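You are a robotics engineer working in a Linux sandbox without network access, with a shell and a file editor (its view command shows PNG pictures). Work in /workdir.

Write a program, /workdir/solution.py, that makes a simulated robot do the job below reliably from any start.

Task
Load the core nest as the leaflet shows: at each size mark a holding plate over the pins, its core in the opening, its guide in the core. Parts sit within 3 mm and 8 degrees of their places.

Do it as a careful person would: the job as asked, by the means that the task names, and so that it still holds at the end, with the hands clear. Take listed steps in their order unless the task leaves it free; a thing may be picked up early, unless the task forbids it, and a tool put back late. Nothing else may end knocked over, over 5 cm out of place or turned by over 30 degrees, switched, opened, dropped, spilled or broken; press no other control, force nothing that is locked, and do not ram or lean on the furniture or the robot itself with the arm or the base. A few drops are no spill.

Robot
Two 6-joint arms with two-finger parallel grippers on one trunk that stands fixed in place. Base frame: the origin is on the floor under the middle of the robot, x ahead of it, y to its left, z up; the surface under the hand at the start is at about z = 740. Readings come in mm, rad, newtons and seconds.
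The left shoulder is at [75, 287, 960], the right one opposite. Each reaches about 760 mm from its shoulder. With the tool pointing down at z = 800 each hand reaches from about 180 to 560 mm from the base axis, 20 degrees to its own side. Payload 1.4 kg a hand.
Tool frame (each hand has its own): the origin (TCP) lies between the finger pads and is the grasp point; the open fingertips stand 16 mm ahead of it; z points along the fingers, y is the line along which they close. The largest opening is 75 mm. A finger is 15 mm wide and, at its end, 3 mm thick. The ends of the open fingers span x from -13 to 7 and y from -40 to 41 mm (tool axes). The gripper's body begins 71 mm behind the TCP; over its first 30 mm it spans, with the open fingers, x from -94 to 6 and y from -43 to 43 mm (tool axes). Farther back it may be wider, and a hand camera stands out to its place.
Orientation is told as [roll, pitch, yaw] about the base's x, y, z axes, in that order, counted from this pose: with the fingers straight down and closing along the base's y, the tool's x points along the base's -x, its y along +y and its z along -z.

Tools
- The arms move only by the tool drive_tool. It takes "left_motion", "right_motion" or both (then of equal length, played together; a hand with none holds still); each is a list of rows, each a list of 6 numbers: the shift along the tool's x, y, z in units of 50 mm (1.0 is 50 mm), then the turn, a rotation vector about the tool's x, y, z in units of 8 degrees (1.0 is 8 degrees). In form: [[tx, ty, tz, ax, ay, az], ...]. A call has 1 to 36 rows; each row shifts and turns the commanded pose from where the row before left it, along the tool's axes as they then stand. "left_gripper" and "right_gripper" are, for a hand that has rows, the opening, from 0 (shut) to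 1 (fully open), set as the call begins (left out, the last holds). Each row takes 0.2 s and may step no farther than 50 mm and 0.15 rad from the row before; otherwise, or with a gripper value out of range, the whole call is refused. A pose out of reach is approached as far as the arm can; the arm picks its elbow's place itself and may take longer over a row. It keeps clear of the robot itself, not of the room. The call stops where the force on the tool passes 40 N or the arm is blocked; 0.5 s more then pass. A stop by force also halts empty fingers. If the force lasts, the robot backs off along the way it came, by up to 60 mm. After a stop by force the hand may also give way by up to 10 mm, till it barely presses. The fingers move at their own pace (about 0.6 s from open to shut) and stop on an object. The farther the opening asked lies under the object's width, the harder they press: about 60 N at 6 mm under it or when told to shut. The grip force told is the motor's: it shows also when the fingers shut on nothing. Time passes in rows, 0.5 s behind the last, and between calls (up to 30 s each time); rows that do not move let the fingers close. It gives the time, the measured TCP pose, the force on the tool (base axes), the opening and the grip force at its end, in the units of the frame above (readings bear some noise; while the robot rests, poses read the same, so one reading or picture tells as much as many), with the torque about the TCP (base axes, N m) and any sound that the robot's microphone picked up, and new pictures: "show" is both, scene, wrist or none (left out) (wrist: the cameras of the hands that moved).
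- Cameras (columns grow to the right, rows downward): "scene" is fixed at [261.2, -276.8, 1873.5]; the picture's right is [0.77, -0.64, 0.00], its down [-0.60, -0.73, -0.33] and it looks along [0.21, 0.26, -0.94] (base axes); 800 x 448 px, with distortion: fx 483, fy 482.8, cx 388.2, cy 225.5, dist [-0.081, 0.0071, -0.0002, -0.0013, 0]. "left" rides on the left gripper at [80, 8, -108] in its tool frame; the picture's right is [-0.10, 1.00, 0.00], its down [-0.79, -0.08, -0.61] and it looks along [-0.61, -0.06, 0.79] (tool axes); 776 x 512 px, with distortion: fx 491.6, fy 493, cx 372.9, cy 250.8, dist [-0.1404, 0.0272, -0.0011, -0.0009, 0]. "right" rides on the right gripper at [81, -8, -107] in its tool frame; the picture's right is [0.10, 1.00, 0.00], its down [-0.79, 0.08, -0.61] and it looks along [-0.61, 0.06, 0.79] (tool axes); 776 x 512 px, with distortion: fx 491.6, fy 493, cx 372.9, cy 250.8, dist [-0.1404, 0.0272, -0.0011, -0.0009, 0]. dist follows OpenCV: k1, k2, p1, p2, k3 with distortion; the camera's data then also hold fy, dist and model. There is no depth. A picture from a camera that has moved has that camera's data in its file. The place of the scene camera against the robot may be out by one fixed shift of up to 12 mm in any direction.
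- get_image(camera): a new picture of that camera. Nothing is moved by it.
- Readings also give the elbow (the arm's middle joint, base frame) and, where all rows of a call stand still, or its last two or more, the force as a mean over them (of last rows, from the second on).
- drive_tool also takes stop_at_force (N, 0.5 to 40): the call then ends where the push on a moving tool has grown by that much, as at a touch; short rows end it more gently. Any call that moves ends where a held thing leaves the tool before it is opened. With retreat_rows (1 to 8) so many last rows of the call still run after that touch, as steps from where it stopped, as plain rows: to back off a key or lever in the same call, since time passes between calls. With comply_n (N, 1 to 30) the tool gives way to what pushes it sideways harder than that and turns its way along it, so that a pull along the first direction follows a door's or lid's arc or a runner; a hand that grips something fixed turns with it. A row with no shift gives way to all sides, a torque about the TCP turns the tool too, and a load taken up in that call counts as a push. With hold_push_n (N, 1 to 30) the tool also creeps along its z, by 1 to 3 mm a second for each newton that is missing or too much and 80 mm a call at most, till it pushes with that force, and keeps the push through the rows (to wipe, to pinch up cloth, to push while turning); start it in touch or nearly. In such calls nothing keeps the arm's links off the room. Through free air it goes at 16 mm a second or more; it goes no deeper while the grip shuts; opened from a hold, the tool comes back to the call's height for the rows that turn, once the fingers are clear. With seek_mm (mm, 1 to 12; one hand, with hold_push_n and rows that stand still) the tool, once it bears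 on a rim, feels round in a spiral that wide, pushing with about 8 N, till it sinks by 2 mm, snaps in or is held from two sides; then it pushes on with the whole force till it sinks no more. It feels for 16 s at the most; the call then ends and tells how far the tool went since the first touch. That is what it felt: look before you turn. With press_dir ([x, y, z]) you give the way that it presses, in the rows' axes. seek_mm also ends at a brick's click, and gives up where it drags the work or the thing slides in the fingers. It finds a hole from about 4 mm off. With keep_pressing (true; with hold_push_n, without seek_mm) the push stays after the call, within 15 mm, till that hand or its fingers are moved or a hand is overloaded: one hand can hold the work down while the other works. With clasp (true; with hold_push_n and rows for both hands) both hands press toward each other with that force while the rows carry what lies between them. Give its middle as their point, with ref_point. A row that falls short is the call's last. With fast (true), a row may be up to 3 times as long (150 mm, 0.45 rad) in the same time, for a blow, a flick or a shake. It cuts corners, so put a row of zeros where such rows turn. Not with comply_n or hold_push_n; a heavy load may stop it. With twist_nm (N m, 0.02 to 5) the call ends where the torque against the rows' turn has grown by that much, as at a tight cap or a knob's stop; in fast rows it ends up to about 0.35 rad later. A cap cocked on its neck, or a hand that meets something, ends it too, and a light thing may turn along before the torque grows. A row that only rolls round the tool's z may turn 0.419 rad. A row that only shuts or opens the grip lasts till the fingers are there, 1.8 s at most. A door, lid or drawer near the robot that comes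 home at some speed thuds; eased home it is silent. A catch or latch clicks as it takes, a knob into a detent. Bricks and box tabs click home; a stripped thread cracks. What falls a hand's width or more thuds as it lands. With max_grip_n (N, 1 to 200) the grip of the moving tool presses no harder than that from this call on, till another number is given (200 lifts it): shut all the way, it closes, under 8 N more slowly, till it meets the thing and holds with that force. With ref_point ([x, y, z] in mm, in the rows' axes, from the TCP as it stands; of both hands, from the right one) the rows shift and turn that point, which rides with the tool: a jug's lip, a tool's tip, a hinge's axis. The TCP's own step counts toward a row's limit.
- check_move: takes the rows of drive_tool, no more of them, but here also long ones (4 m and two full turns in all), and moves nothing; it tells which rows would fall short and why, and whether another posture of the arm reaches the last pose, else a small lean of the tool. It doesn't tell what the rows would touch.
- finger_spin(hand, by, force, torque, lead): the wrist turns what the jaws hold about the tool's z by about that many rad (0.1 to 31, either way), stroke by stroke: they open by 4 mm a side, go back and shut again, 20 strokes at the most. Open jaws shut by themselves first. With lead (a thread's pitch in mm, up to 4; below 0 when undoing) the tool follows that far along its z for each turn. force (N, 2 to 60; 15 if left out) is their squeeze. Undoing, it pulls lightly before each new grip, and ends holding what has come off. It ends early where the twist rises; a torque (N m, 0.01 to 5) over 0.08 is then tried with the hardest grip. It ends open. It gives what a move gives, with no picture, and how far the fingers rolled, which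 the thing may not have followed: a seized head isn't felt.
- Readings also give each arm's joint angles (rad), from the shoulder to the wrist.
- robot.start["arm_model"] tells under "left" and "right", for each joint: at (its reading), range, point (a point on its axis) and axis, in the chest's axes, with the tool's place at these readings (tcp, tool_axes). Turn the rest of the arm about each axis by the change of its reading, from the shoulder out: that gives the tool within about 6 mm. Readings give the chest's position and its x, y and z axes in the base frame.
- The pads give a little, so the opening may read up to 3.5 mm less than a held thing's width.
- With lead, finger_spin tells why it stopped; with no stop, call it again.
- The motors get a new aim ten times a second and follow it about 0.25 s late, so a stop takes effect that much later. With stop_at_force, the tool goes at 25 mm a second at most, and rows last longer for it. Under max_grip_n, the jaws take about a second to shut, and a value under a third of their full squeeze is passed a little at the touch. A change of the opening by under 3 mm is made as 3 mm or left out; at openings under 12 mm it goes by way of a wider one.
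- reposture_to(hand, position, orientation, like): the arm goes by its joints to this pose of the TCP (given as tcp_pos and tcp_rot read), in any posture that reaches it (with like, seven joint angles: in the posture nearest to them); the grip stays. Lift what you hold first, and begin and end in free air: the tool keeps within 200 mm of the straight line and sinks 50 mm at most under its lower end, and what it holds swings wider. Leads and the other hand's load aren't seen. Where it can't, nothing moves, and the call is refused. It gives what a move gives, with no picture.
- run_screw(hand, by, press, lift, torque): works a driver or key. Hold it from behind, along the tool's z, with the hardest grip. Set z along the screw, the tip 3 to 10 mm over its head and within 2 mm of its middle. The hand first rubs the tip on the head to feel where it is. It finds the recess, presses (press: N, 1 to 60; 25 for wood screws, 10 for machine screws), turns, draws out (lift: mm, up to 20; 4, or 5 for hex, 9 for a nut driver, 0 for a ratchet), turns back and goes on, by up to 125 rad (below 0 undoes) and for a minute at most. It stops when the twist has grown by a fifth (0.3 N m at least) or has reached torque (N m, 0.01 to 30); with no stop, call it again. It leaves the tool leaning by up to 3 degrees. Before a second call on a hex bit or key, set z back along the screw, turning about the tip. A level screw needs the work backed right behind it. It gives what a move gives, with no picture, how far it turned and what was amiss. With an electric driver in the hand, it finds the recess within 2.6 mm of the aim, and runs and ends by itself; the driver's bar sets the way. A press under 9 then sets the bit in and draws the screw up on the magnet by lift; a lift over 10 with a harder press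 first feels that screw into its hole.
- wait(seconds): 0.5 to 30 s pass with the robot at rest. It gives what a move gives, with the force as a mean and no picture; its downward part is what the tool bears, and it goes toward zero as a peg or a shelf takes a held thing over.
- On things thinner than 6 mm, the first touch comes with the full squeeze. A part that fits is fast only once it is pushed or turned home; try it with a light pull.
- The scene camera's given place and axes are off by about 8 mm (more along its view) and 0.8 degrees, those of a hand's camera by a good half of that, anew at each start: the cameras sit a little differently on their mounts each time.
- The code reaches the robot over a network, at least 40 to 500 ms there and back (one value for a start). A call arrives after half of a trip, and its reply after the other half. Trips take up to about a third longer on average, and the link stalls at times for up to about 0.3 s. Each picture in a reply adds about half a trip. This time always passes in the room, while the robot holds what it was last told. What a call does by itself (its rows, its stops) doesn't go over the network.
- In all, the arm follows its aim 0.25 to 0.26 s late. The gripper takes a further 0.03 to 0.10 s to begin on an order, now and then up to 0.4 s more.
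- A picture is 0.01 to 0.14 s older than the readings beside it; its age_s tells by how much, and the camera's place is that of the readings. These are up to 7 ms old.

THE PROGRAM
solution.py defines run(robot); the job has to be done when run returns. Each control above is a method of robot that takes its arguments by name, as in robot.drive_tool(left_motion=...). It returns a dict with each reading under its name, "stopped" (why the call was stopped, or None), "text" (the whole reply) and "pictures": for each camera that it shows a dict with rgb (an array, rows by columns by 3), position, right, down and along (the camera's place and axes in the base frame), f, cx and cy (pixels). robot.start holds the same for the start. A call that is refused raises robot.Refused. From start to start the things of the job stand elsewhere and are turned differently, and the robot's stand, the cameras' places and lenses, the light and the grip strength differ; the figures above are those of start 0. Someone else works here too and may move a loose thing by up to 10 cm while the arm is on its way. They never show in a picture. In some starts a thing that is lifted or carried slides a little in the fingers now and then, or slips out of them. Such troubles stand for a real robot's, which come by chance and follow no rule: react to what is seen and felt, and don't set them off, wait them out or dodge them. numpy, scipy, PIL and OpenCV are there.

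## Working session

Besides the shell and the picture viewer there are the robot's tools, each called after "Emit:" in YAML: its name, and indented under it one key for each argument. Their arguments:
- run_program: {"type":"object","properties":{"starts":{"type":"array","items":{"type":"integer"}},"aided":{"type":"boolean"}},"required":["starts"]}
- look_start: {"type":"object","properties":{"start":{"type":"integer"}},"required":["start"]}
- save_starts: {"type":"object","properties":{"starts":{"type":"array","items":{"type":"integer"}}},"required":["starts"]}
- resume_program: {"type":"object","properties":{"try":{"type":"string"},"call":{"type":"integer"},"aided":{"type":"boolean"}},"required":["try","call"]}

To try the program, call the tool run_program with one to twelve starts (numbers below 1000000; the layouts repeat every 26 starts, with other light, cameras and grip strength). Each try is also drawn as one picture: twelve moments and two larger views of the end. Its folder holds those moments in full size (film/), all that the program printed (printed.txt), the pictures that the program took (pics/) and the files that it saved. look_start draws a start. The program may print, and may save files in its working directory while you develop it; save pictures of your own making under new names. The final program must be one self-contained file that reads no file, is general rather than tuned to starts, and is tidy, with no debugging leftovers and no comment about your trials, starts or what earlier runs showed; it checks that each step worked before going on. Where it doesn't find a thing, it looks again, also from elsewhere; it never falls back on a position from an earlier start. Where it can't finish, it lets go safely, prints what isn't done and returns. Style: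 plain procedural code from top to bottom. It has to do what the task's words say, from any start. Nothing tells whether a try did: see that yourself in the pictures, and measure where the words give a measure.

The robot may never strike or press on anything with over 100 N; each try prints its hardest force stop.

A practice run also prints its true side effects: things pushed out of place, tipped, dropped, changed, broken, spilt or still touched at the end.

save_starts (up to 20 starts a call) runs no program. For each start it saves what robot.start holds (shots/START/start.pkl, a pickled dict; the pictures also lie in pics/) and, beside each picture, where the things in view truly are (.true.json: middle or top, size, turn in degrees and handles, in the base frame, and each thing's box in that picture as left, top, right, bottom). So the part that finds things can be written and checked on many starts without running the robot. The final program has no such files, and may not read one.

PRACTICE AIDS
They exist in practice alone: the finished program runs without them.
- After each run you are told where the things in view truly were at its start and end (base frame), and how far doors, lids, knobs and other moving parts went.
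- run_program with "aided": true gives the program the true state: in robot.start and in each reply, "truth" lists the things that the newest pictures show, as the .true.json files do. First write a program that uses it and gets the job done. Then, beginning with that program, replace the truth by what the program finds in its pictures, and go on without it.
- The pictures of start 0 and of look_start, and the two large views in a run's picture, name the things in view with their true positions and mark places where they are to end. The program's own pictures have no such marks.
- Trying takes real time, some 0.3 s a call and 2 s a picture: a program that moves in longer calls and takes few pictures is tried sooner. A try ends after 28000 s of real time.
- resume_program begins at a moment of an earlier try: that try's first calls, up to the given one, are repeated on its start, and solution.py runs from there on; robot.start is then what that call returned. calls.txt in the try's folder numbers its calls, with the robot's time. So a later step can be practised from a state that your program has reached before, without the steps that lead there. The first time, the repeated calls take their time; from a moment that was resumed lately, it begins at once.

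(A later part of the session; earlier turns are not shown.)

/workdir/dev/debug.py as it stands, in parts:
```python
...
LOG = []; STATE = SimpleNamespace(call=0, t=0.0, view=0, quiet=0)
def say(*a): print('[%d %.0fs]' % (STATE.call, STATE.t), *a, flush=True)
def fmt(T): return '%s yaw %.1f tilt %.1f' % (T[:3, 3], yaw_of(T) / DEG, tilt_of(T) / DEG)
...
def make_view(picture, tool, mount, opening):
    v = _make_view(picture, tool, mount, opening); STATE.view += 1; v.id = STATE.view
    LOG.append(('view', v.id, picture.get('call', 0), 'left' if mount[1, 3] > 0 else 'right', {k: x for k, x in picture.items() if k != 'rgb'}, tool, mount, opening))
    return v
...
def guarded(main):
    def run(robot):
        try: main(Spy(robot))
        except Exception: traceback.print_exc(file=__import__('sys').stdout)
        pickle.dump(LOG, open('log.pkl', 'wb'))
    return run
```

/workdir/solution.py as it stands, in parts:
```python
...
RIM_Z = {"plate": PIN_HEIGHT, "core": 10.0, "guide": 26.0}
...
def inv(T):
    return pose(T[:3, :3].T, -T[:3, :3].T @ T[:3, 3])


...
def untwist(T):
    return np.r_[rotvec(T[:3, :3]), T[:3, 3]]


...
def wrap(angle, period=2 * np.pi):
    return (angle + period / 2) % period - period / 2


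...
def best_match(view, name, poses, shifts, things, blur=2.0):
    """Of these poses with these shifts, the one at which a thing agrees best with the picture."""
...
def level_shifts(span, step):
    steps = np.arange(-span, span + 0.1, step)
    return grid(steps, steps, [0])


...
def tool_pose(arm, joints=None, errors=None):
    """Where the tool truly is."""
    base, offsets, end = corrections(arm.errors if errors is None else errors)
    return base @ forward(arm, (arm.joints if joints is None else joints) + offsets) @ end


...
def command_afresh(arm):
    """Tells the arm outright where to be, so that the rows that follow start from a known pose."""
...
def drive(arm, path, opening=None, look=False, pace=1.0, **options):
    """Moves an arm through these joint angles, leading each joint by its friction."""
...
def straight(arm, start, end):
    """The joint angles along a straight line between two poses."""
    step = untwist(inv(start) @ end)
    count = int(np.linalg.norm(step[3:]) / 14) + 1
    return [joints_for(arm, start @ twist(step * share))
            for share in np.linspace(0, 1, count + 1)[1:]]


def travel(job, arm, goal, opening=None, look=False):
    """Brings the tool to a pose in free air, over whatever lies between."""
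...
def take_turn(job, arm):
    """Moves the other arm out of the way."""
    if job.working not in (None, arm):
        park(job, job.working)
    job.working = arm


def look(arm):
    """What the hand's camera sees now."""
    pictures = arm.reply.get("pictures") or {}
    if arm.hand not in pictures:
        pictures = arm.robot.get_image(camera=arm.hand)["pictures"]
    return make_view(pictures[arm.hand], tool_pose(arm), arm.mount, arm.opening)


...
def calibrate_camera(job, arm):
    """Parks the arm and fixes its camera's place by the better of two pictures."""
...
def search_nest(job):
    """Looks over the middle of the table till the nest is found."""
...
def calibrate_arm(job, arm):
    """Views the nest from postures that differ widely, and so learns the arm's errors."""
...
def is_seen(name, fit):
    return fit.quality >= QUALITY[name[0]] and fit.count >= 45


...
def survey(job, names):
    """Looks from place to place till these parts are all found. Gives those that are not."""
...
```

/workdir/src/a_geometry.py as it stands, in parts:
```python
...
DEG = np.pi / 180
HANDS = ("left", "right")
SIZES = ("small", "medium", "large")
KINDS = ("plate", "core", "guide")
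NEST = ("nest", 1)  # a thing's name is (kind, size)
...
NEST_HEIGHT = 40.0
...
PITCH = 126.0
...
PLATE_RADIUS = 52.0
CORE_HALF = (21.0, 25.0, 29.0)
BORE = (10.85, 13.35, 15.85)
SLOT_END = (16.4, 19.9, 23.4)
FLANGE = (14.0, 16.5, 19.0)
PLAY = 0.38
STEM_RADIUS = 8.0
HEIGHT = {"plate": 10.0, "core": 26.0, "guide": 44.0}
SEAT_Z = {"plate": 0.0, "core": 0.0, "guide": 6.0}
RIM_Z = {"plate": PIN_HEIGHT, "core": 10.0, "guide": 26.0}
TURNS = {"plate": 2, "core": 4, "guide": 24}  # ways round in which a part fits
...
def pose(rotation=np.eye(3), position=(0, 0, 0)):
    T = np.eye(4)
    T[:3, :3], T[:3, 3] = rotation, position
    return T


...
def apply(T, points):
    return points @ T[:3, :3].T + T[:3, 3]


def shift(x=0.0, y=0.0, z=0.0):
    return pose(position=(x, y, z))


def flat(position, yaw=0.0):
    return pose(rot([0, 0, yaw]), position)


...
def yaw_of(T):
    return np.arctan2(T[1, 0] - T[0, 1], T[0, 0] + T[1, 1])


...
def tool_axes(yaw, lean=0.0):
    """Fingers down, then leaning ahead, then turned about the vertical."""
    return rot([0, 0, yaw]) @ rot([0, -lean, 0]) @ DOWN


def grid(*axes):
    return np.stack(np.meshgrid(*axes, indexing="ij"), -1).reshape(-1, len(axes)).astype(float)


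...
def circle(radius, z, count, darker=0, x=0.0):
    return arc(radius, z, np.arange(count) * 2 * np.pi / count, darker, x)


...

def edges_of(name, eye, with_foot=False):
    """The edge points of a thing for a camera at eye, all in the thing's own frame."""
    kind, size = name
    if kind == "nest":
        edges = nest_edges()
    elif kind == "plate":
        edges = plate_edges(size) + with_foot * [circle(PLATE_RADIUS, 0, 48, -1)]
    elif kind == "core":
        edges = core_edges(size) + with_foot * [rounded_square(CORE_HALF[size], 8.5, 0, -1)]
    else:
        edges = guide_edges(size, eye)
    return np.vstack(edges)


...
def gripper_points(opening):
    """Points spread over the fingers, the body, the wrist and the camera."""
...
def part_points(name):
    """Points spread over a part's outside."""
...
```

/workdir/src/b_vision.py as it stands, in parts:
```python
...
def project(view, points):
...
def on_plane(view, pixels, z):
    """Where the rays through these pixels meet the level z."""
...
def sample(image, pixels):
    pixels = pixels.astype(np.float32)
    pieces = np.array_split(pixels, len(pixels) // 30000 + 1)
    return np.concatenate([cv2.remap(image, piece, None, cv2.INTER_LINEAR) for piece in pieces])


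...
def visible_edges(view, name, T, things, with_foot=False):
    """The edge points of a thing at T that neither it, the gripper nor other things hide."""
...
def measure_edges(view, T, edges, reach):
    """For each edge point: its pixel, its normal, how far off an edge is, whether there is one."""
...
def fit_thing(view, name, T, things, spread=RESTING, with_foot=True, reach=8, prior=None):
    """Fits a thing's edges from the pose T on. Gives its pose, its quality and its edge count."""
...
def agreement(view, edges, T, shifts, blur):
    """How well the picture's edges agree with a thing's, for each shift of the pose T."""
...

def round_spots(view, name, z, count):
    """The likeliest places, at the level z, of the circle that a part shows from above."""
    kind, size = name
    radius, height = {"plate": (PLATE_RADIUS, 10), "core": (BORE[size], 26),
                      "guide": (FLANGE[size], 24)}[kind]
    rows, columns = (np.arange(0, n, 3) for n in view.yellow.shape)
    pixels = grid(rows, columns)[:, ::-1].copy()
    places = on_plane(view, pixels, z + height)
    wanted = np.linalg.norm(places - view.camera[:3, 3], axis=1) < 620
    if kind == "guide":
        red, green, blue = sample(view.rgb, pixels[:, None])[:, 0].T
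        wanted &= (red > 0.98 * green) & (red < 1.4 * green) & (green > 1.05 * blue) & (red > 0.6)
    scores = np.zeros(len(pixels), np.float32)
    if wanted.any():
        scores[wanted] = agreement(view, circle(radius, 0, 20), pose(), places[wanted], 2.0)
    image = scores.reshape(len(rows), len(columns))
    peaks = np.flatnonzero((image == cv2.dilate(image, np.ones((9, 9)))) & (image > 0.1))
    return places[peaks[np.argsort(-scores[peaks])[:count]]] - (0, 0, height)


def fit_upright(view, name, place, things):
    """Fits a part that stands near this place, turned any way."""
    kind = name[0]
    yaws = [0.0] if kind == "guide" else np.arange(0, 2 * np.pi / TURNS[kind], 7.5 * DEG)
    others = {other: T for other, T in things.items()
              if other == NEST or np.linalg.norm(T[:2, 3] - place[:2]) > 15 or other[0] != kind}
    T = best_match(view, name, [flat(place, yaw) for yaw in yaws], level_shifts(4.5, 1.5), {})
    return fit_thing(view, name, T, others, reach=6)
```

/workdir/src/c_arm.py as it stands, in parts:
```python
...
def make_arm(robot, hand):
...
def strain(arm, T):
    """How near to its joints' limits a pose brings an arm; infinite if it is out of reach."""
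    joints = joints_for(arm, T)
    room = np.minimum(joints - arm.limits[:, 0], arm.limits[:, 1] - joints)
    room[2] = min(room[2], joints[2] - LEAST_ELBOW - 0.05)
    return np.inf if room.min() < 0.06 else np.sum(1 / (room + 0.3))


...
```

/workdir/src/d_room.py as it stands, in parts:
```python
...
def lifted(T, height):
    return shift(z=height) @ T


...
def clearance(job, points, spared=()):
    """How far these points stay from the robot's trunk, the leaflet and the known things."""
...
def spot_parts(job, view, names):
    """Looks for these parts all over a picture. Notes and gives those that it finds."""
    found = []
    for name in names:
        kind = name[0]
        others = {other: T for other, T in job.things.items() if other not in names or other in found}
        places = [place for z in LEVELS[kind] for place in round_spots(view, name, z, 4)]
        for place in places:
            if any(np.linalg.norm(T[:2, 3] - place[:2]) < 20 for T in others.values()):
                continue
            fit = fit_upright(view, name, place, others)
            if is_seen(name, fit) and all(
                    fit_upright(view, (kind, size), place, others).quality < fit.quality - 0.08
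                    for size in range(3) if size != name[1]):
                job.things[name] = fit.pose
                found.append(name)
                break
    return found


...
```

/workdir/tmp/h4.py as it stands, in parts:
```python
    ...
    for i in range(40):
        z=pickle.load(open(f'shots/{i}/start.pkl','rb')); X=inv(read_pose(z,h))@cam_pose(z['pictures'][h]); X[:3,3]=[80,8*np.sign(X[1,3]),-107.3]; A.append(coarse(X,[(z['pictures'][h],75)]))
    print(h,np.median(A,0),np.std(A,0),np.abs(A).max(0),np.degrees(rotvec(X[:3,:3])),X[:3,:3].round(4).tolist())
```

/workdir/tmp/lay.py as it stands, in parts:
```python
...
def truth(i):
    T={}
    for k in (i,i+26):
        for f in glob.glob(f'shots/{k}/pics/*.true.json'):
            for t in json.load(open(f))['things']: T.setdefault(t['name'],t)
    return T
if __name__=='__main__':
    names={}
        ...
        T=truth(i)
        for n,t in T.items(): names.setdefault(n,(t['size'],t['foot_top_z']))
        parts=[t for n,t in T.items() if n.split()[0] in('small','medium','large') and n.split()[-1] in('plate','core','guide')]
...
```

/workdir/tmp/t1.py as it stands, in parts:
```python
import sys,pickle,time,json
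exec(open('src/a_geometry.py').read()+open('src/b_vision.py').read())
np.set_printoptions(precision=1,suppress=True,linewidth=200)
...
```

```bash
cd /workdir; cat > dev/lib.py <<'E'
import pickle,glob,sys,time,json,os
exec(''.join(open(f).read() for f in sorted(glob.glob('/workdir/src/*.py'))))
np.set_printoptions(precision=1, suppress=True, linewidth=200)
def load(run):
    run=run if run.startswith('runs') else 'runs/'+run
    L=pickle.load(open(run+'/log.pkl','rb')); return run,L
def get_view(run,L,vid=None,call=None):
    for l in L:
        if l[0]=='view' and (l[1]==vid or l[2]==call): rec=l
    _,i,c,hand,pic,tool,mount,op=rec
    pic=dict(pic); pic['rgb']=cv2.imread(f'{run}/pics/{c:03d}_{hand}.png')[...,::-1].copy()
    v=make_view(pic,tool,mount,op); v.id=i; v.call=c; v.hand=hand; return v
def draw(view,fits,scale=2,box=None,gain=None):
    im=view.picture['rgb'][...,::-1].astype(np.float32); im=np.clip(im*(gain or 170/np.percentile(im,85)),0,255).astype(np.uint8)
    im=cv2.resize(im,None,fx=scale,fy=scale,interpolation=cv2.INTER_CUBIC)
    for name,T,things,foot in fits:
        e=visible_edges(view,name,T,things,foot)
        if not len(e): continue
        px,n,off,found=measure_edges(view,T,e,3)
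        for p,o,f in zip(px,off,found):
            col=(0,255,0) if f and abs(o)<.7 else (0,200,255) if f else (0,0,255)
            cv2.circle(im,tuple(np.round((p+.5)*scale*16-8).astype(int)),int(16*1.2),col,-1,cv2.LINE_AA,4)
    if box: im=im[box[1]*scale:box[3]*scale,box[0]*scale:box[2]*scale]
    im=im.copy(); cv2.putText(im,'call %d'%view.call,(5,15),0,0.5,(0,255,255),1)
    return im
def last_fits(L,vid,minq=0):
    F={}
    for l in L:
        if l[0]=='fit' and l[1]==vid and l[8]>=minq: F[l[2]]=(l[2],l[7],l[4],l[6].get('with_foot',l[5][1] if len(l[5])>1 else True))
    return list(F.values())
def tile(ims,cols,out):
    h=max(i.shape[0] for i in ims); w=max(i.shape[1] for i in ims)
    ims=[cv2.copyMakeBorder(i,0,h-i.shape[0],0,w-i.shape[1],0) for i in ims]
    while len(ims)%cols: ims.append(np.zeros_like(ims[0]))
    cv2.imwrite(out,np.vstack([np.hstack(ims[k:k+cols]) for k in range(0,len(ims),cols)]))
E
cat > dev/show.py <<'E'
# show.py run scale cols [box=l,t,r,b] calls...
exec(open('/workdir/dev/lib.py').read())
run,L=load(sys.argv[1]); sc=int(sys.argv[2]); cols=int(sys.argv[3]); A=sys.argv[4:]; box=None; raw=False
if A[0].startswith('box='): box=[int(x) for x in A.pop(0)[4:].split(',')]
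if A[0]=='raw': raw=A.pop(0)
ims=[]
for c in A:
    v=get_view(run,L,call=int(c)); ims.append(draw(v,[] if raw else last_fits(L,v.id,.3),sc,box))
tile(ims,cols,'tmp/a.png')
E
python3 dev/show.py 009_start0 1 2 19 20 24 35
```

```text
[ WARN:0@0.351] global loadsave.cpp:275 findDecoder imread_('runs/009_start0/pics/020_right.png'): can't open/read file: check file path/integrity
Traceback (most recent call last):
  File "/workdir/dev/show.py", line 8, in <module>
    v=get_view(run,L,call=int(c)); ims.append(draw(v,[] if raw else last_fits(L,v.id,.3),sc,box))
  File "<string>", line 11, in get_view
TypeError: 'NoneType' object is not subscriptable
```

View /workdir/tmp/a.png

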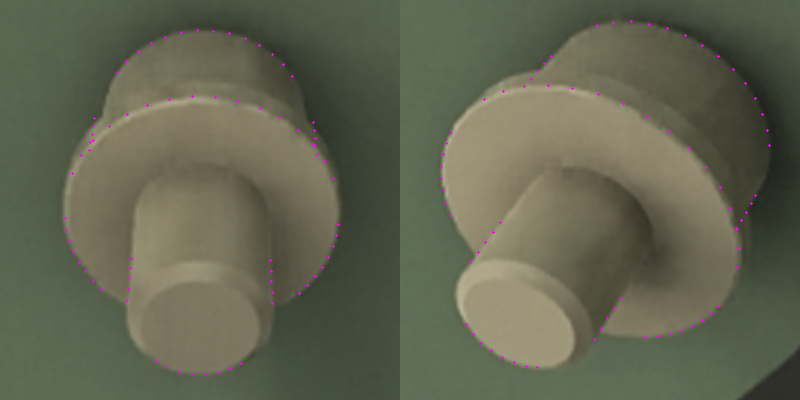

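```bash
cd /workdir; ls runs/009_start0/pics | grep png | tr '\n' ' '; cat runs/009_start0/calls.txt | tr '\n' ';'
```

```text
000_left.png 000_right.png 000_scene.png 002_left.png 004_right.png 006_left.png 007_left.png 009_left.png 010_left.png 012_left.png 013_left.png 015_left.png 018_right.png 019_right.png 021_right.png 022_right.png 024_right.png 025_right.png 027_right.png 028_right.png 030_right.png 031_right.png 033_right.png 035_right.png 036_right.png 038_right.png 039_right.png 042_left.png 044_left.png 045_left.png 047_left.png 048_left.png 050_left.png 051_left.png 053_left.png 1 0.8 s reposture_to;2 3.8 s drive_tool;3 5.0 s reposture_to;4 7.8 s drive_tool;5 12.5 s drive_tool;6 14.7 s drive_tool;7 18.1 s drive_tool;8 21.2 s drive_tool;9 24.2 s drive_tool;10 27.4 s drive_tool;11 30.5 s drive_tool;12 35.1 s drive_tool;13 39.7 s drive_tool;14 43.3 s drive_tool;15 48.3 s drive_tool;16 53.1 s drive_tool;17 56.3 s drive_tool;18 59.5 s drive_tool;19 64.3 s drive_tool;20 67.6 s drive_tool;21 70.9 s drive_tool;22 74.0 s drive_tool;23 79.1 s drive_tool;24 83.8 s drive_tool;25 88.2 s drive_tool;26 91.9 s drive_tool;27 96.1 s drive_tool;28 100.0 s drive_tool;29 102.4 s drive_tool;30 105.1 s drive_tool;31 108.5 s drive_tool;32 111.2 s drive_tool;33 114.8 s drive_tool;34 118.3 s drive_tool;35 122.1 s drive_tool;36 125.6 s drive_tool;
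```

```bash
cd /workdir; python3 - <<'E'
s=open('dev/lib.py').read()
s=s.replace("""pic['rgb']=cv2.imread(f'{run}/pics/{c:03d}_{hand}.png')[...,::-1].copy()""","""shots=[l[1] for l in L if l[0]=='call' and (l[2]=='get_image' or l[3].get('show'))]
    files=[f for f in sorted(glob.glob(run+'/pics/*.png'),key=lambda f:int(os.path.basename(f).split('_')[0])) if '/000_' not in f]
    pic['rgb']=cv2.imread(files[shots.index(c)] if c else f'{run}/pics/000_{hand}.png')[...,::-1].copy()""")
open('dev/lib.py','w').write(s)
E
python3 dev/show.py 009_start0 1 2 19 20 24 35
```

```text
(no output)
```

View /workdir/tmp/a.png

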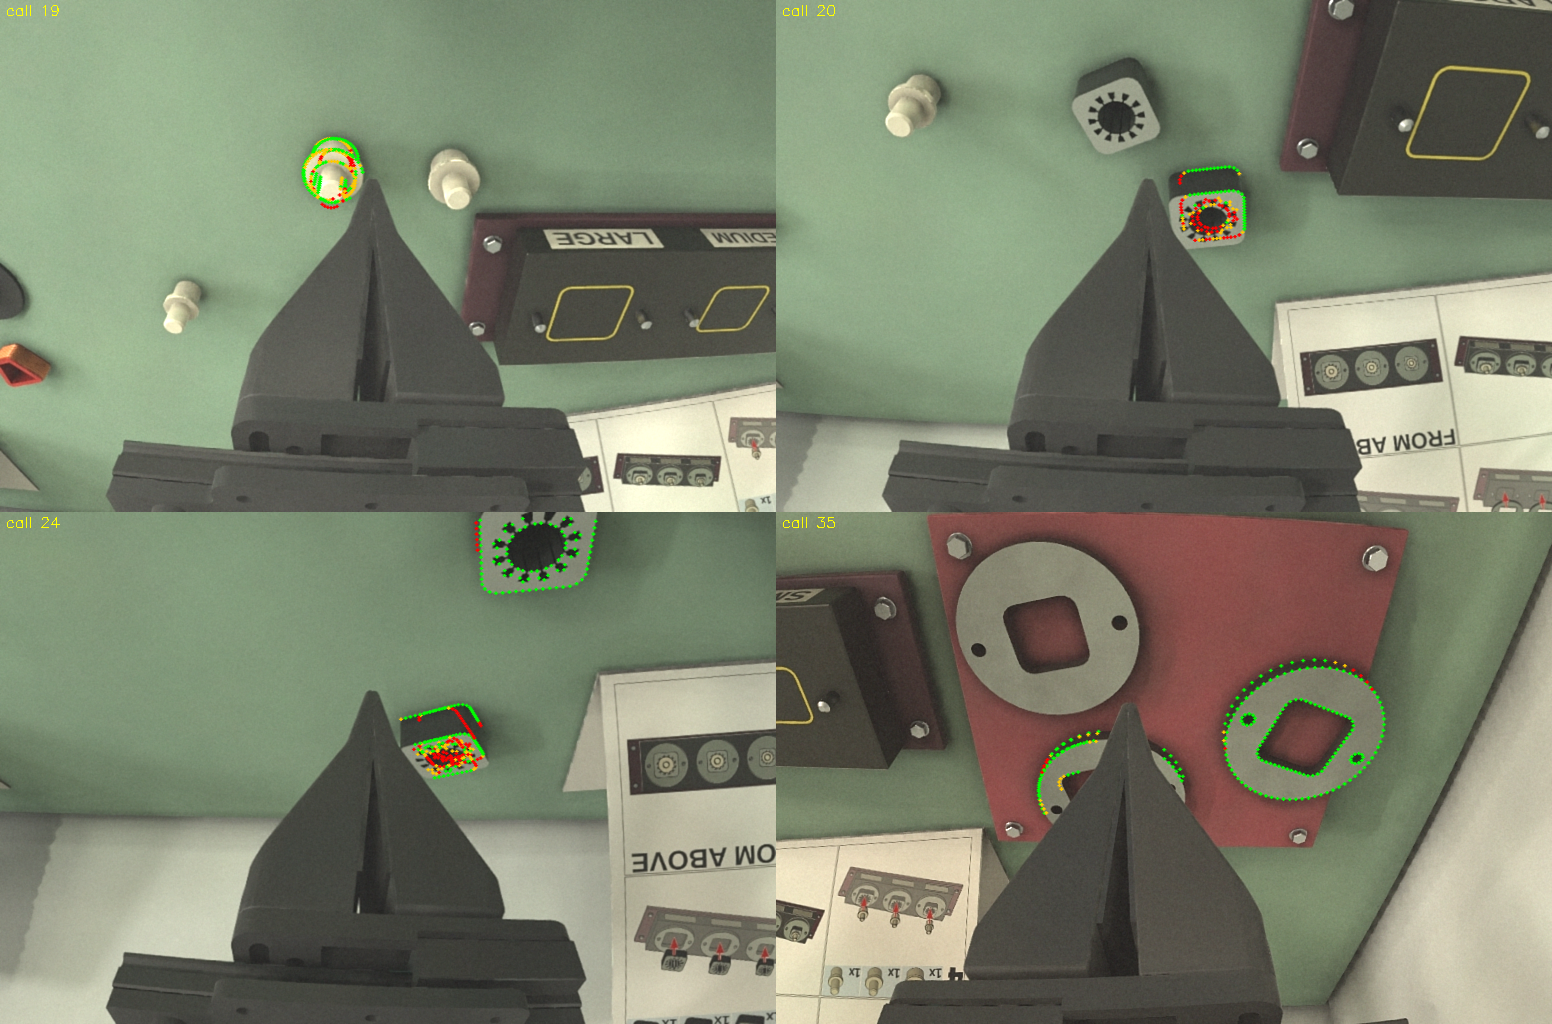

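```bash
cd /workdir; python3 - <<'E'
s=open('src/b_vision.py').read()
a=s.index('def round_spots'); b=s.index('def fit_upright')
s=s[:a]+'''def likeness(view, name, places):
    """How much the picture at these places looks like the middle of a part's top face."""
    kind, size = name
    if kind == "plate":
        return agreement(view, circle(PLATE_RADIUS, 0, 20), pose(), places, 2.0)
    if kind == "guide":
        red, green, blue = sample(view.rgb, project(view, places)[:, None])[:, 0].T
        cream = (red > 0.98 * green) & (red < 1.4 * green) & (green > 1.05 * blue) & (red > 0.6)
        return cream * agreement(view, circle(FLANGE[size], 0, 20), pose(), places, 2.0)
    brightness = np.log(view.rgb.mean(2) + 0.05)
    bore, ring = (sample(brightness, project(view, places[:, None] + circle(radius, 0, 12)[:, :3]))
                  for radius in (0.65 * BORE[size], (SLOT_END[size] + CORE_HALF[size]) / 2))
    return np.percentile(ring, 20, axis=1) - np.percentile(bore, 80, axis=1)


def likely_spots(view, name, z, count):
    """The likeliest places for a part that stands on the level z."""
    height = min(HEIGHT[name[0]], 26 - 2 * (name[0] == "guide"))
    rows, columns = (np.arange(0, n, 3) for n in view.yellow.shape)
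    places = on_plane(view, grid(rows, columns)[:, ::-1].copy(), z + height)
    near = np.linalg.norm(places - view.camera[:3, 3], axis=1) < 620
    scores = np.zeros(len(places), np.float32)
    if near.any():
        scores[near] = likeness(view, name, places[near])
    image = scores.reshape(len(rows), len(columns))
    peaks = np.flatnonzero((image == cv2.dilate(image, np.ones((9, 9)))) & (image > 0.1))
    return places[peaks[np.argsort(-scores[peaks])[:count]]] - (0, 0, height)


'''+s[b:]
s=s.replace('height = min(HEIGHT[name[0]], 26 - 2 * (name[0] == "guide"))','height = FACE_Z[name[0]]')
open('src/b_vision.py','w').write(s)
s=open('src/a_geometry.py').read()
s=s.replace('''SEAT_Z =''','''FACE_Z = {"plate": 10.0, "core": 26.0, "guide": 24.0}  # the widest face that looks up
SEAT_Z =''')
open('src/a_geometry.py','w').write(s)
s=open('src/d_room.py').read().replace('round_spots','likely_spots'); open('src/d_room.py','w').write(s)
E
cat > tmp/t3.py <<'E'
exec(open('/workdir/dev/lib.py').read())
for r in sys.argv[1:]:
    run,L=load(r)
    nest=[l for l in L if l[0]=='fit' and l[2]==NEST][-1][7]
    vids=sorted({l[1] for l in L if l[0]=='fit' and l[2]!=NEST})
    for vid in vids[:9]:
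        v=get_view(run,L,vid); job=SimpleNamespace(things={NEST:nest}); t=time.time()
        F=spot_parts(job,v,[(k,s) for k in KINDS for s in range(3)])
        print(r,v.call,'%.1fs'%(time.time()-t),[(n[0][0]+str(n[1]),*job.things[n][:3,3].round().astype(int).tolist(),round(float(fit_thing(v,n,job.things[n],job.things).quality),2)) for n in F])
E
python3 tmp/t3.py 009_start0 009_start12
```

```text
009_start0 19 3.6s [('g0', 502, -489, 737, 0.66), ('g1', 393, -277, 736, 0.76), ('g2', 385, -355, 736, 0.77)]
009_start0 20 3.5s [('c0', 509, -367, 739, 0.92), ('c1', 591, -310, 738, 0.99), ('g0', 501, -490, 736, 0.7)]
009_start0 21 3.3s [('c0', 507, -366, 737, 0.93), ('c1', 589, -309, 736, 1.0), ('g0', 495, -487, 742, 0.67), ('g2', 382, -355, 737, 0.75)]
009_start0 22 3.3s [('c0', 509, -366, 737, 0.88), ('c1', 590, -309, 736, 1.0), ('c2', 786, -341, 735, 0.93), ('g0', 499, -487, 739, 0.73)]
009_start0 23 3.0s [('g1', 395, -276, 737, 0.72)]
009_start0 24 3.2s [('c1', 592, -310, 738, 0.94), ('c2', 787, -343, 738, 0.95)]
009_start0 25 3.2s [('c0', 506, -366, 736, 0.99), ('c1', 585, -310, 737, 0.98), ('g1', 392, -277, 734, 0.65), ('g2', 384, -355, 734, 0.7)]
009_start0 26 3.4s [('c0', 509, -364, 739, 1.0), ('c1', 590, -307, 739, 1.0), ('g1', 392, -277, 738, 0.89), ('g2', 385, -355, 737, 0.8)]
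009_start0 27 3.7s [('g0', 499, -488, 736, 0.68)]
009_start12 23 3.5s [('c0', 481, -113, 737, 1.0), ('c1', 574, -117, 736, 1.0), ('c2', 678, -219, 736, 0.85), ('g0', 379, -188, 737, 0.77), ('g1', 292, 100, 730, 0.73), ('g2', 530, -214, 736, 0.71)]
009_start12 24 3.7s [('c0', 483, -114, 735, 0.92), ('c2', 681, -221, 735, 0.94), ('g2', 532, -216, 734, 0.86)]
009_start12 25 4.0s [('c0', 480, -115, 734, 0.94), ('c1', 572, -119, 733, 0.99), ('g0', 377, -189, 734, 0.66), ('g2', 524, -217, 740, 0.56)]
009_start12 26 3.7s [('c0', 480, -114, 734, 0.94), ('c1', 573, -118, 733, 1.0), ('c2', 678, -220, 733, 0.99), ('g2', 530, -214, 731, 0.69)]
009_start12 28 3.3s [('g1', 294, 97, 740, 0.75)]
009_start12 30 3.7s [('c1', 575, -118, 734, 1.0), ('c2', 680, -220, 735, 0.93)]
009_start12 31 3.5s [('g1', 290, 105, 730, 0.72)]
009_start12 32 3.3s [('c0', 482, -111, 736, 1.0), ('c1', 576, -115, 735, 0.94), ('c2', 680, -216, 736, 1.0), ('g1', 291, 92, 739, 0.62), ('g2', 532, -212, 735, 0.71)]
009_start12 33 4.1s [('c2', 675, -223, 731, 0.98), ('g2', 527, -215, 729, 0.69)]
```

```bash
cd /workdir; cat > src/e_plan.py <<'E'


# ---------------------------------------------------------------- planning a transfer

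TIP_LEVEL = {"plate": 1.5, "core": 15.5, "guide": 26.5}  # the fingertips over a part's underside
LEANS = np.arange(0, 56, 4) * DEG
EASY_LEAN = 21 * DEG  # beyond it the camera sees a seat too flatly


def upright(T):
    return flat(T[:3, 3], yaw_of(T))


def grip_width(name):
    kind, size = name
    wall = PLATE_RADIUS - CORE_HALF[size] - PLAY
    return {"plate": wall, "core": 2 * CORE_HALF[size], "guide": 2 * STEM_RADIUS}[kind]


def base_of(name):
    """The thing that a part is seated on."""
    kind, size = name
    return NEST if kind == "plate" else (KINDS[KINDS.index(kind) - 1], size)


def seat_of(job, name):
    kind, size = name
    along = (size - 1) * PITCH if kind == "plate" else 0
    return job.things[base_of(name)] @ shift(along, 0, SEAT_Z[kind])


def ways_round(name, T):
    count = TURNS[name[0]]
    return [T @ flat((0, 0, 0), 2 * np.pi * turn / count) for turn in range(count)]


def grasps(name, lean):
    """The tool's poses, in a part's frame, for taking it: a plate by a wall, others centrally."""
    height = TIP_LEVEL[name[0]] + 7 * np.cos(lean) + 6.5 * abs(np.sin(lean))
    ways = [(0, 0)]
    if name[0] == "plate":
        middle = PLATE_RADIUS - grip_width(name) / 2
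        ways = grid((90 * DEG, 0), (middle, -middle))
    return [flat((0, 0, height), yaw) @ pose(tool_axes(0, lean), (0, aside, 0)) @ shift(z=-9)
            for yaw, aside in ways]


def easiest(job, arm, name, places, grasp):
    """Of these places and the ways round, the one that an arm holds a part at with least strain."""
    options = [(strain(arm, T @ grasp), T) for place in places for T in ways_round(name, place)]
    points = apply(grasp, gripper_points(grip_width(name) + 12))
    if points[:, 2].min() > 0.5:
        for cost, T in sorted(options, key=lambda option: option[0]):
            cost += strain(arm, lifted(T @ grasp, 35))
            if np.isfinite(cost) and clearance(job, apply(T, points), [name]) > 1.0:
                return cost, T
    return np.inf, None


def plan_transfer(job, name, source, places, most_lean=LEANS[-1]):
    """The most upright grasp that takes a part from its source to one of these places."""
    for lean in LEANS[LEANS <= most_lean]:
        plans = []
        for arm in job.arms:
            for grasp in grasps(name, lean):
                cost, start = easiest(job, arm, name, [source], grasp)
                if np.isfinite(cost):
                    more, end = easiest(job, arm, name, places, grasp)
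                    plans.append(SimpleNamespace(arm=arm, grasp=grasp, start=start, end=end,
                                                 lean=lean, cost=cost + more))
        best = min(plans, key=lambda plan: plan.cost, default=None)
        if best and np.isfinite(best.cost):
            return best
    return None


def free_spots(job, name):
    """Places on the table before the nest where a part can be set down for a new grasp."""
    spots = [upright(job.things[NEST]) @ flat((x, y, -NEST_HEIGHT), yaw * 2 * np.pi / TURNS[name[0]])
             for x, y, yaw in grid(range(-200, 201, 50), (-140, -175), (0, 1 / 3, 2 / 3))
             if yaw == 0 or name[0] != "guide"]
    return [spot for spot in spots if clearance(job, apply(spot, part_points(name)), [name]) > 18]


def choose_transfer(job, name):
    """A plan that takes a part to its seat, or else to a spot from where that is easy."""
    source, seat = upright(job.things[name]), upright(seat_of(job, name))
    best = plan_transfer(job, name, seat, [seat])
    if best is None:
        return None
    most_lean = max(EASY_LEAN, best.lean + 5 * DEG)
    plan = plan_transfer(job, name, source, [seat], most_lean)
    if plan:
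        plan.seating = True
        return plan
    spots = [spot for spot in free_spots(job, name)
             if plan_transfer(job, name, spot, [seat], best.lean + 5 * DEG)]
    plan = plan_transfer(job, name, source, spots)
    if plan:
        plan.seating = False
    return plan
E
cat > tmp/t4.py <<'E'
exec(open('/workdir/dev/lib.py').read())
sys.path.insert(0,'tmp'); from lay import truth
SH={11:-100,15:-100,2:-50,6:-50,7:-50,19:-50,13:50,18:50,10:100,23:100,12:200}
def world(i):
    rb=SimpleNamespace(start=pickle.load(open(f'shots/{i}/start.pkl','rb')))
    job=SimpleNamespace(arms=[make_arm(rb,h) for h in HANDS],things={NEST:flat((503+50*(i in(18,19)),-28+SH.get(i,0),780),-90*DEG)})
    for n,t in truth(i).items():
        w=n.split()
        if w[0] in SIZES: job.things[(w[-1],SIZES.index(w[0]))]=flat((*t['centre'][:2],t['foot_top_z'][0]),t['yaw']*DEG)
    return job
if __name__=='__main__':
  for i in (map(int,sys.argv[1:]) if sys.argv[1:] else range(26)):
    job=world(i); out=[]; t=time.time()
    for k in KINDS:
        for s in range(3):
            n=(k,s); txt=k[0]+str(s)+':'
            for step in range(3):
                p=choose_transfer(job,n)
                if p is None: txt+='NONE'; break
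                txt+='%s%d'%(p.arm.hand[0],round(p.lean/DEG)); job.things[n]=p.end
                if p.seating: break
                txt+='>'
            job.things[n]=seat_of(job,n); out.append(txt)
    print(i,' '.join(out),'%.0fs'%(time.time()-t),flush=True)
E
python3 tmp/t4.py
```

```text
0 p0:l0 p1:l16 p2:l0>r0 c0:r0>l0 c1:r28>r16 c2:NONE g0:r0>l0 g1:r0 g2:r0 6s
1 p0:l0 p1:l12 p2:l4>r0 c0:r28>l0 c1:r12 c2:r52>r0 g0:r0>l0 g1:r0 g2:r0 3s
2 p0:l0 p1:l0>r0 p2:l0>r0 c0:r20>l12 c1:r0 c2:r20 g0:r0>l0 g1:r0 g2:r0 7s
3 p0:l0 p1:l16 p2:l0>r0 c0:r32>l0 c1:r12 c2:r36>r0 g0:r0>l0 g1:r0 g2:r0 4s
4 p0:l0 p1:l12 p2:l8>r0 c0:r0>l0 c1:r12 c2:r24>r0 g0:r0>l0 g1:r0 g2:r0 4s
5 p0:l0 p1:l12 p2:l0>r0 c0:r0>l0 c1:r32>r12 c2:r0 g0:r0>l0 g1:r0 g2:r0 5s
6 p0:l0 p1:l0>r0 p2:l0>r0 c0:r0>l12 c1:r0 c2:r36>r0 g0:r0>l0 g1:r0 g2:r0 6s
7 p0:l0 p1:l0>r0 p2:l0>r0 c0:r20>l12 c1:r0 c2:r28>r0 g0:r0>l0 g1:r0 g2:r0 5s
8 p0:l0 p1:l16 p2:l0>r4 c0:r48>l0 c1:r12 c2:r20 g0:r0>l0 g1:r0 g2:r0 3s
9 p0:l0 p1:l12 p2:l0>r0 c0:r16>l0 c1:r16 c2:r52>r0 g0:r0>l0 g1:r0 g2:r24>r0 5s
10 p0:l0 p1:l0 p2:l24>r0 c0:r0>l0 c1:r8>l0 c2:r32>r0 g0:r0>l0 g1:r0>l0 g2:r0 6s
11 p0:l8 p1:l0>r0 p2:l0>r0 c0:r16 c1:r28>r0 c2:NONE g0:r16 g1:r0 g2:r0 5s
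12 p0:l0 p1:l4 p2:l24>l0 c0:r0>l0 c1:r24>l0 c2:r40>l12 g0:r0>l0 g1:l0 g2:r0>l0 6s
13 p0:l0 p1:l4 p2:l0>r0 c0:r0>l0 c1:r20 c2:r28>r0 g0:r0>l0 g1:r20 g2:r0 4s
14 p0:l0 p1:l12 p2:l0>r0 c0:r8>l0 c1:r16 c2:r24>r0 g0:r0>l0 g1:r0 g2:r0 4s
15 p0:l8 p1:l0>r0 p2:l0>r0 c0:r16 c1:r0 c2:r40>r0 g0:r16 g1:r0 g2:r0 3s
16 p0:l0 p1:l12 p2:l12>r0 c0:r0>l0 c1:r32>r12 c2:NONE g0:r0>l0 g1:r0 g2:r0 5s
17 p0:l0 p1:l12 p2:l0>r0 c0:r0>l0 c1:r16 c2:r24>r0 g0:r0>l0 g1:r0 g2:r0 3s
18 p0:l0 p1:l20 p2:l24>r0 c0:r28>l0 c1:r0>l24 c2:r52>r20 g0:r0>l0 g1:r28 g2:r16 10s
19 p0:l0 p1:l0>r0 p2:l32>r0 c0:r24>l24 c1:r20 c2:r28>r0 g0:r0>l24 g1:r20 g2:r0 11s
20 p0:l0 p1:l16 p2:l0>r0 c0:r0>l0 c1:r16 c2:r12 g0:r0>l0 g1:r0 g2:r0 3s
21 p0:l0 p1:l12 p2:l0>r0 c0:r0>l0 c1:r12 c2:NONE g0:r0>l0 g1:r28>r0 g2:r0 5s
22 p0:l0 p1:l16 p2:l4>r0 c0:r16>l0 c1:r16 c2:r40>r0 g0:r0>l0 g1:r0 g2:r0 4s
23 p0:l0 p1:l0 p2:l20 c0:r0>l0 c1:r16>l0 c2:r44>r0 g0:r0>l0 g1:r0>l0 g2:r0 4s
24 p0:l0 p1:l16 p2:l0>r0 c0:r0>l0 c1:r12 c2:r44>r0 g0:r0>l0 g1:r0 g2:r0 4s
25 p0:l0 p1:l12 p2:l0>r0 c0:r0>l0 c1:r16 c2:NONE g0:r0>l0 g1:r0 g2:r0 4s
```

```bash
cd /workdir; cat > src/f_skills.py <<'E'


# ---------------------------------------------------------------- taking and placing

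IN_HAND = np.array([3 * DEG, 3 * DEG, 4 * DEG, 3, 3, 3])  # how far a held part may have shifted


def move_by(arm, change, opening=None, look=False, pace=0.5):
    """Moves the tool in a straight line by a change of pose, given in the room's axes."""
    start = tool_pose(arm, arm.goal)
    return drive(arm, straight(arm, start, change @ start), opening, look, pace)


def move_to(arm, goal, **options):
    return move_by(arm, goal @ inv(tool_pose(arm)), **options)


def set_fingers(arm, opening):
    drive(arm, [arm.goal] * 3, opening)


def see(job, view, name, span=3.0):
    """Looks for a thing within this span of its known place, and notes where it is."""
    others = {other: T for other, T in job.things.items() if other != name}
    T = upright(job.things[name])
    T = best_match(view, name, [T], level_shifts(span, span / 5), others)
    fit = fit_thing(view, name, T, others)
    if is_seen(name, fit):
        job.things[name] = fit.pose
    return is_seen(name, fit)


def see_held(job, arm, view, reach=8):
    """Measures how the held part sits in the fingers."""
    name = arm.held
    fit = fit_thing(view, name, view.tool @ arm.in_hand, {}, IN_HAND, reach=reach)
    if is_seen(name, fit):
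        arm.in_hand = inv(view.tool) @ fit.pose
    job.things[name] = view.tool @ arm.in_hand
    return is_seen(name, fit)


def is_holding(arm):
    return -4 < arm.opening - grip_width(arm.held) < 2


def pick(job, name, plan):
    arm, grasp = plan.arm, plan.grasp
    opening = grip_width(name) + 14
    take_turn(job, arm)
    job.things[name] = plan.start
    depth = HEIGHT[name[0]] - TIP_LEVEL[name[0]]
    travel(job, arm, lifted(plan.start @ grasp, depth + 35), opening, look=True)
    if not see(job, look(arm), name, 12):
        return False
    for _ in range(3):
        move_to(arm, lifted(upright(job.things[name]) @ grasp, depth + 5), look=True)
        if not see(job, look(arm), name):
            return False
        goal = upright(job.things[name]) @ grasp
        if np.linalg.norm(goal[:2, 3] - tool_pose(arm)[:2, 3]) < 3:
            break
    move_to(arm, goal, pace=0.3)
    if np.linalg.norm(goal[:3, 3] - tool_pose(arm)[:3, 3]) > 1.5:
        move_to(arm, goal)
    set_fingers(arm, 0)
    arm.held, arm.in_hand = name, inv(grasp)
    if is_holding(arm):
        move_by(arm, shift(z=28), look=True)
        if is_holding(arm) and see_held(job, arm, look(arm), 16):
            return True
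    return False


def release(job, arm):
    job.things[arm.held] = tool_pose(arm) @ arm.in_hand
    name, arm.held = arm.held, None
    set_fingers(arm, grip_width(name) + 9)
    move_by(arm, shift(z=45), look=True)
    return look(arm)


def set_down(job, arm, place):
    travel(job, arm, lifted(place @ inv(arm.in_hand), 20))
    move_to(arm, lifted(place @ inv(arm.in_hand), -8), pace=0.25)
    name = arm.held
    return see(job, release(job, arm), name, 8)
E
cat > dev/x4.py <<'E'

def prepare(robot):
    job = SimpleNamespace(arms=[make_arm(robot, hand) for hand in HANDS], things={}, working=None)
    for arm in job.arms: calibrate_camera(job, arm)
    assert search_nest(job); say('nest', fmt(job.things[NEST]))
    for arm in job.arms:
        calibrate_arm(job, arm); e = arm.errors; say('errors', e[:3], e[3:11] / DEG, e[11:])
    say('missing', survey(job, [(k, s) for k in KINDS[1:] for s in range(3)]))
    say('missing', survey(job, [('plate', s) for s in range(3)]))
    return job
def offset(job, arm, end):
    name = arm.held; view = look(arm); a = see_held(job, arm, view); qa = LOG[-1][-2:]; b = see(job, view, base_of(name)); qb = LOG[-1][-2:]
    seat = min(ways_round(name, seat_of(job, name)), key=lambda T: abs(wrap(yaw_of(T) - yaw_of(job.things[name]))))
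    if name[0] == 'guide': seat = seat @ flat((0, 0, 0), wrap(yaw_of(job.things[name]) - yaw_of(seat)))
    d = untwist(inv(seat) @ job.things[name]); R = seat[:3, :3]
    say('  off', R @ d[3:], R @ d[:3] / DEG, 'q %.2f %d' % qa, 'q %.2f %d' % qb, 'w', arm.opening, 'F', arm.reply[arm.hand + '_wrist_force'])
    return seat
def insert(job, arm, end):
    name = arm.held; kind = name[0]; rim = RIM_Z[kind] - SEAT_Z[kind]
    travel(job, arm, lifted(end @ inv(arm.in_hand), rim + 18), look=True)
    see(job, look(arm), base_of(name), 10)
    seat = offset(job, arm, end)
    for k in range(2):
        move_to(arm, lifted(seat @ inv(arm.in_hand), rim + 3), look=True, pace=.3)
        seat = offset(job, arm, end)
    z0 = tool_pose(arm)[2, 3]
    down = (-tool_pose(arm)[2, :3]).tolist()
    drive(arm, [arm.goal] * 3, look=True, hold_push_n=10, seek_mm=4, press_dir=down)
    say('seek sank %.1f' % (z0 - tool_pose(arm)[2, 3]), [l for l in arm.reply['text'].split('\n') if not l.startswith(('left', 'right', 'chest', 'time'))])
    offset(job, arm, end)
    arm.goal, arm.heading = arm.joints, np.zeros(6)
    view = release(job, arm)
    say('released', see(job, view, name, 5), see(job, view, base_of(name)), untwist(inv(seat_of(job, name)) @ job.things[name])[3:])
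    command_afresh(arm)
def main(robot):
    job = prepare(robot)
    for kind in KINDS:
        for size in range(3):
            name = (kind, size)
            for step in range(3):
                plan = choose_transfer(job, name)
                if plan is None: say('no plan', name); return
                say('PLAN', name, plan.arm.hand, round(plan.lean / DEG), plan.seating)
                if not pick(job, name, plan): say('pick failed', plan.arm.opening, LOG[-1][-2:]); return
                d = untwist(plan.grasp @ plan.arm.in_hand); say('picked', plan.arm.opening, d[3:], d[:3] / DEG, LOG[-1][-2:])
                if plan.seating: insert(job, plan.arm, plan.end); break
                say('set down', set_down(job, plan.arm, plan.end), fmt(job.things[name]))
run = guarded(main)
E
cat src/*.py dev/debug.py dev/x4.py > solution.py; python3 -c "import solution"
```

```text
(no output)
```

Emit:
run_program:
  starts: [4]

```text
start 4: the program ran to its end; ended at 186 s after 50 calls; force stops 0; side effects: none; picture: runs/010_start4/film.png
truly, at the start (base frame, mm): small bore holding plate middle [464.0, 283.0, 773.0], turned -78.0 degrees; small square core middle [457.0, -515.0, 753.0], turned -63.0 degrees; small bore guide middle [463.0, -441.0, 762.0], turned -138.0 degrees; medium bore holding plate middle [469.0, 435.0, 773.0], turned -104.0 degrees; medium square core middle [578.0, -291.0, 753.0], turned -116.0 degrees; medium bore guide middle [393.0, -273.0, 762.0], turned -115.0 degrees; large bore holding plate middle [587.0, 355.0, 773.0], turned -47.0 degrees; large square core middle [608.0, -416.0, 753.0], turned -60.0 degrees; large bore guide middle [475.0, -342.0, 762.0], turned -53.0 degrees; coil keeper middle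 [505.0, -665.0, 749.0], turned -90.0 degrees; blue coil middle [505.0, -765.0, 750.0], turned 16.0 degrees
truly, at the end (base frame, mm): small bore holding plate middle [503.0, 100.0, 787.0], turned -90.0 degrees; small square core middle [457.0, -515.0, 753.0], turned -63.0 degrees; small bore guide middle [463.0, -441.0, 762.0], turned -138.0 degrees; medium bore holding plate middle [498.0, -11.0, 797.0], turned 93.0 degrees; medium square core middle [578.0, -291.0, 753.0], turned -116.0 degrees; medium bore guide middle [393.0, -273.0, 762.0], turned -115.0 degrees; large bore holding plate middle [525.0, 307.0, 773.0], turned -48.0 degrees; large square core middle [608.0, -416.0, 753.0], turned -60.0 degrees; large bore guide middle [475.0, -342.0, 762.0], turned -53.0 degrees
 63s] sighting right q 0.99 n 248 off [-0.   0.  -0.3] [2.3 2.3 0.6]
[19 67s] sighting right q 0.97 n 178 off [-0.1  0.3  0. ] [ 2.6 -1.1 -0.5]
[19 67s] errors [ 21.  -12.8   1.6] [ 3.  -0.1  0.9  2.4 -0.8  0.2 -0.   3. ] [1.1 2.9 1.1]
[20 71s] spotted ('core', 0) [ 490.  -499.7  739.9] yaw 31.2 tilt 0.6 q 1.00 n 144
[20 71s] spotted ('guide', 0) [ 487.3 -423.2  741.7] yaw 7.1 tilt 0.7 q 0.65 n 95
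[20 71s] spotted ('guide', 1) [ 412.1 -261.7  736.7] yaw 0.1 tilt 1.1 q 0.83 n 88
[20 71s] spot took 1.4
[21 75s] spotted ('core', 1) [ 595.7 -270.2  738.2] yaw 67.7 tilt 0.6 q 1.00 n 139
[21 75s] spotted ('core', 2) [ 634.5 -392.5  739. ] yaw 33.5 tilt 0.6 q 1.00 n 136
[21 75s] spotted ('guide', 2) [ 497.4 -328.2  737.1] yaw -9.3 tilt 0.8 q 0.85 n 81
[21 75s] spot took 0.7
[21 75s] missing []
[23 82s] spotted ('plate', 0) [444.7 304.8 764.3] yaw 105.7 tilt 0.5 q 0.96 n 131
[23 82s] spotted ('plate', 1) [439.3 457.2 765.9] yaw 79.6 tilt 0.5 q 0.96 n 140
[23 82s] spotted ('plate', 2) [562.4 384.7 764.9] yaw 136.8 tilt 0.3 q 0.94 n 97
[23 82s] spot took 1.7
[23 82s] missing []
[23 82s] PLAN ('plate', 0) left 0 True
[28 96s] picked 29.9 [-0.8  0.   0.8] [0.  0.1 0.3] (np.float64(0.8487394957983193), 119)
[29 99s]   off [-9.1 -2.2 16.2] [-0.3  2.6  0. ] q 0.84 119 q 0.97 29 w 29.9 F [-3.8, 2.2, -4.5]
[30 101s]   off [-2.8  1.4 16.2] [-0.4  0.6 -0.1] q 0.87 119 q 0.68 28 w 29.9 F [7.8, -4.9, -5.0]
[31 102s]   off [-1.8  0.1 17.2] [ 0.1  0.3 -0.1] q 0.86 119 q 0.85 27 w 29.9 F [-7.1, 5.3, -4.4]
[32 122s] seek sank 17.9 ['the left tool went since the first touch: [-0.2, 0.2, -0.7]']
[32 122s]   off [-0.9  3.2 -0.1] [-0.3 -0.5 -0.2] q 0.85 118 q 0.77 26 w 29.9 F [-6.1, 0.2, 4.6]
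[34 125s] released True True [-0.6  0.5  1. ]
[35 126s] PLAN ('plate', 1) left 12 True
[41 143s] picked 26.1 [-0.   0.1  1.2] [ 0.9 -0.6 -0.1] (np.float64(0.7559055118110236), 127)
[43 153s]   off [-7.2 18.3 14.1] [3.3 3.4 1.1] q 0.83 127 q 0.89 35 w 26.1 F [-1.3, 3.2, -3.9]
[44 155s]   off [-7.9 12.7 15.8] [2.5 1.4 0.4] q 0.82 127 q 0.63 38 w 26.1 F [9.5, -3.9, -3.6]
[45 157s]   off [-7.9 12.4 14.7] [3.  1.9 0.6] q 0.83 127 q 0.80 25 w 26.1 F [-6.3, 8.5, -3.2]
[46 175s] seek sank 6.9 ['the left tool went since the first touch: [2.7, -0.7, -5.9]']
[46 175s]   off [-5.3 12.8 10.1] [10.1 -0.5  1.6] q 0.81 127 q 0.82 28 w 26.1 F [3.1, 2.4, 6.2]
[48 179s] released False True [-12.2  -5.5   9.6]
[49 180s] PLAN ('plate', 2) left 4 False
[50 186s] pick failed 36.0 (np.float64(0.09523809523809523), 126)
```

```bash
cd /workdir; python3 dev/show.py 010_start4 1 2 24 29 31 43 45 48
```

```text
(no output)
```

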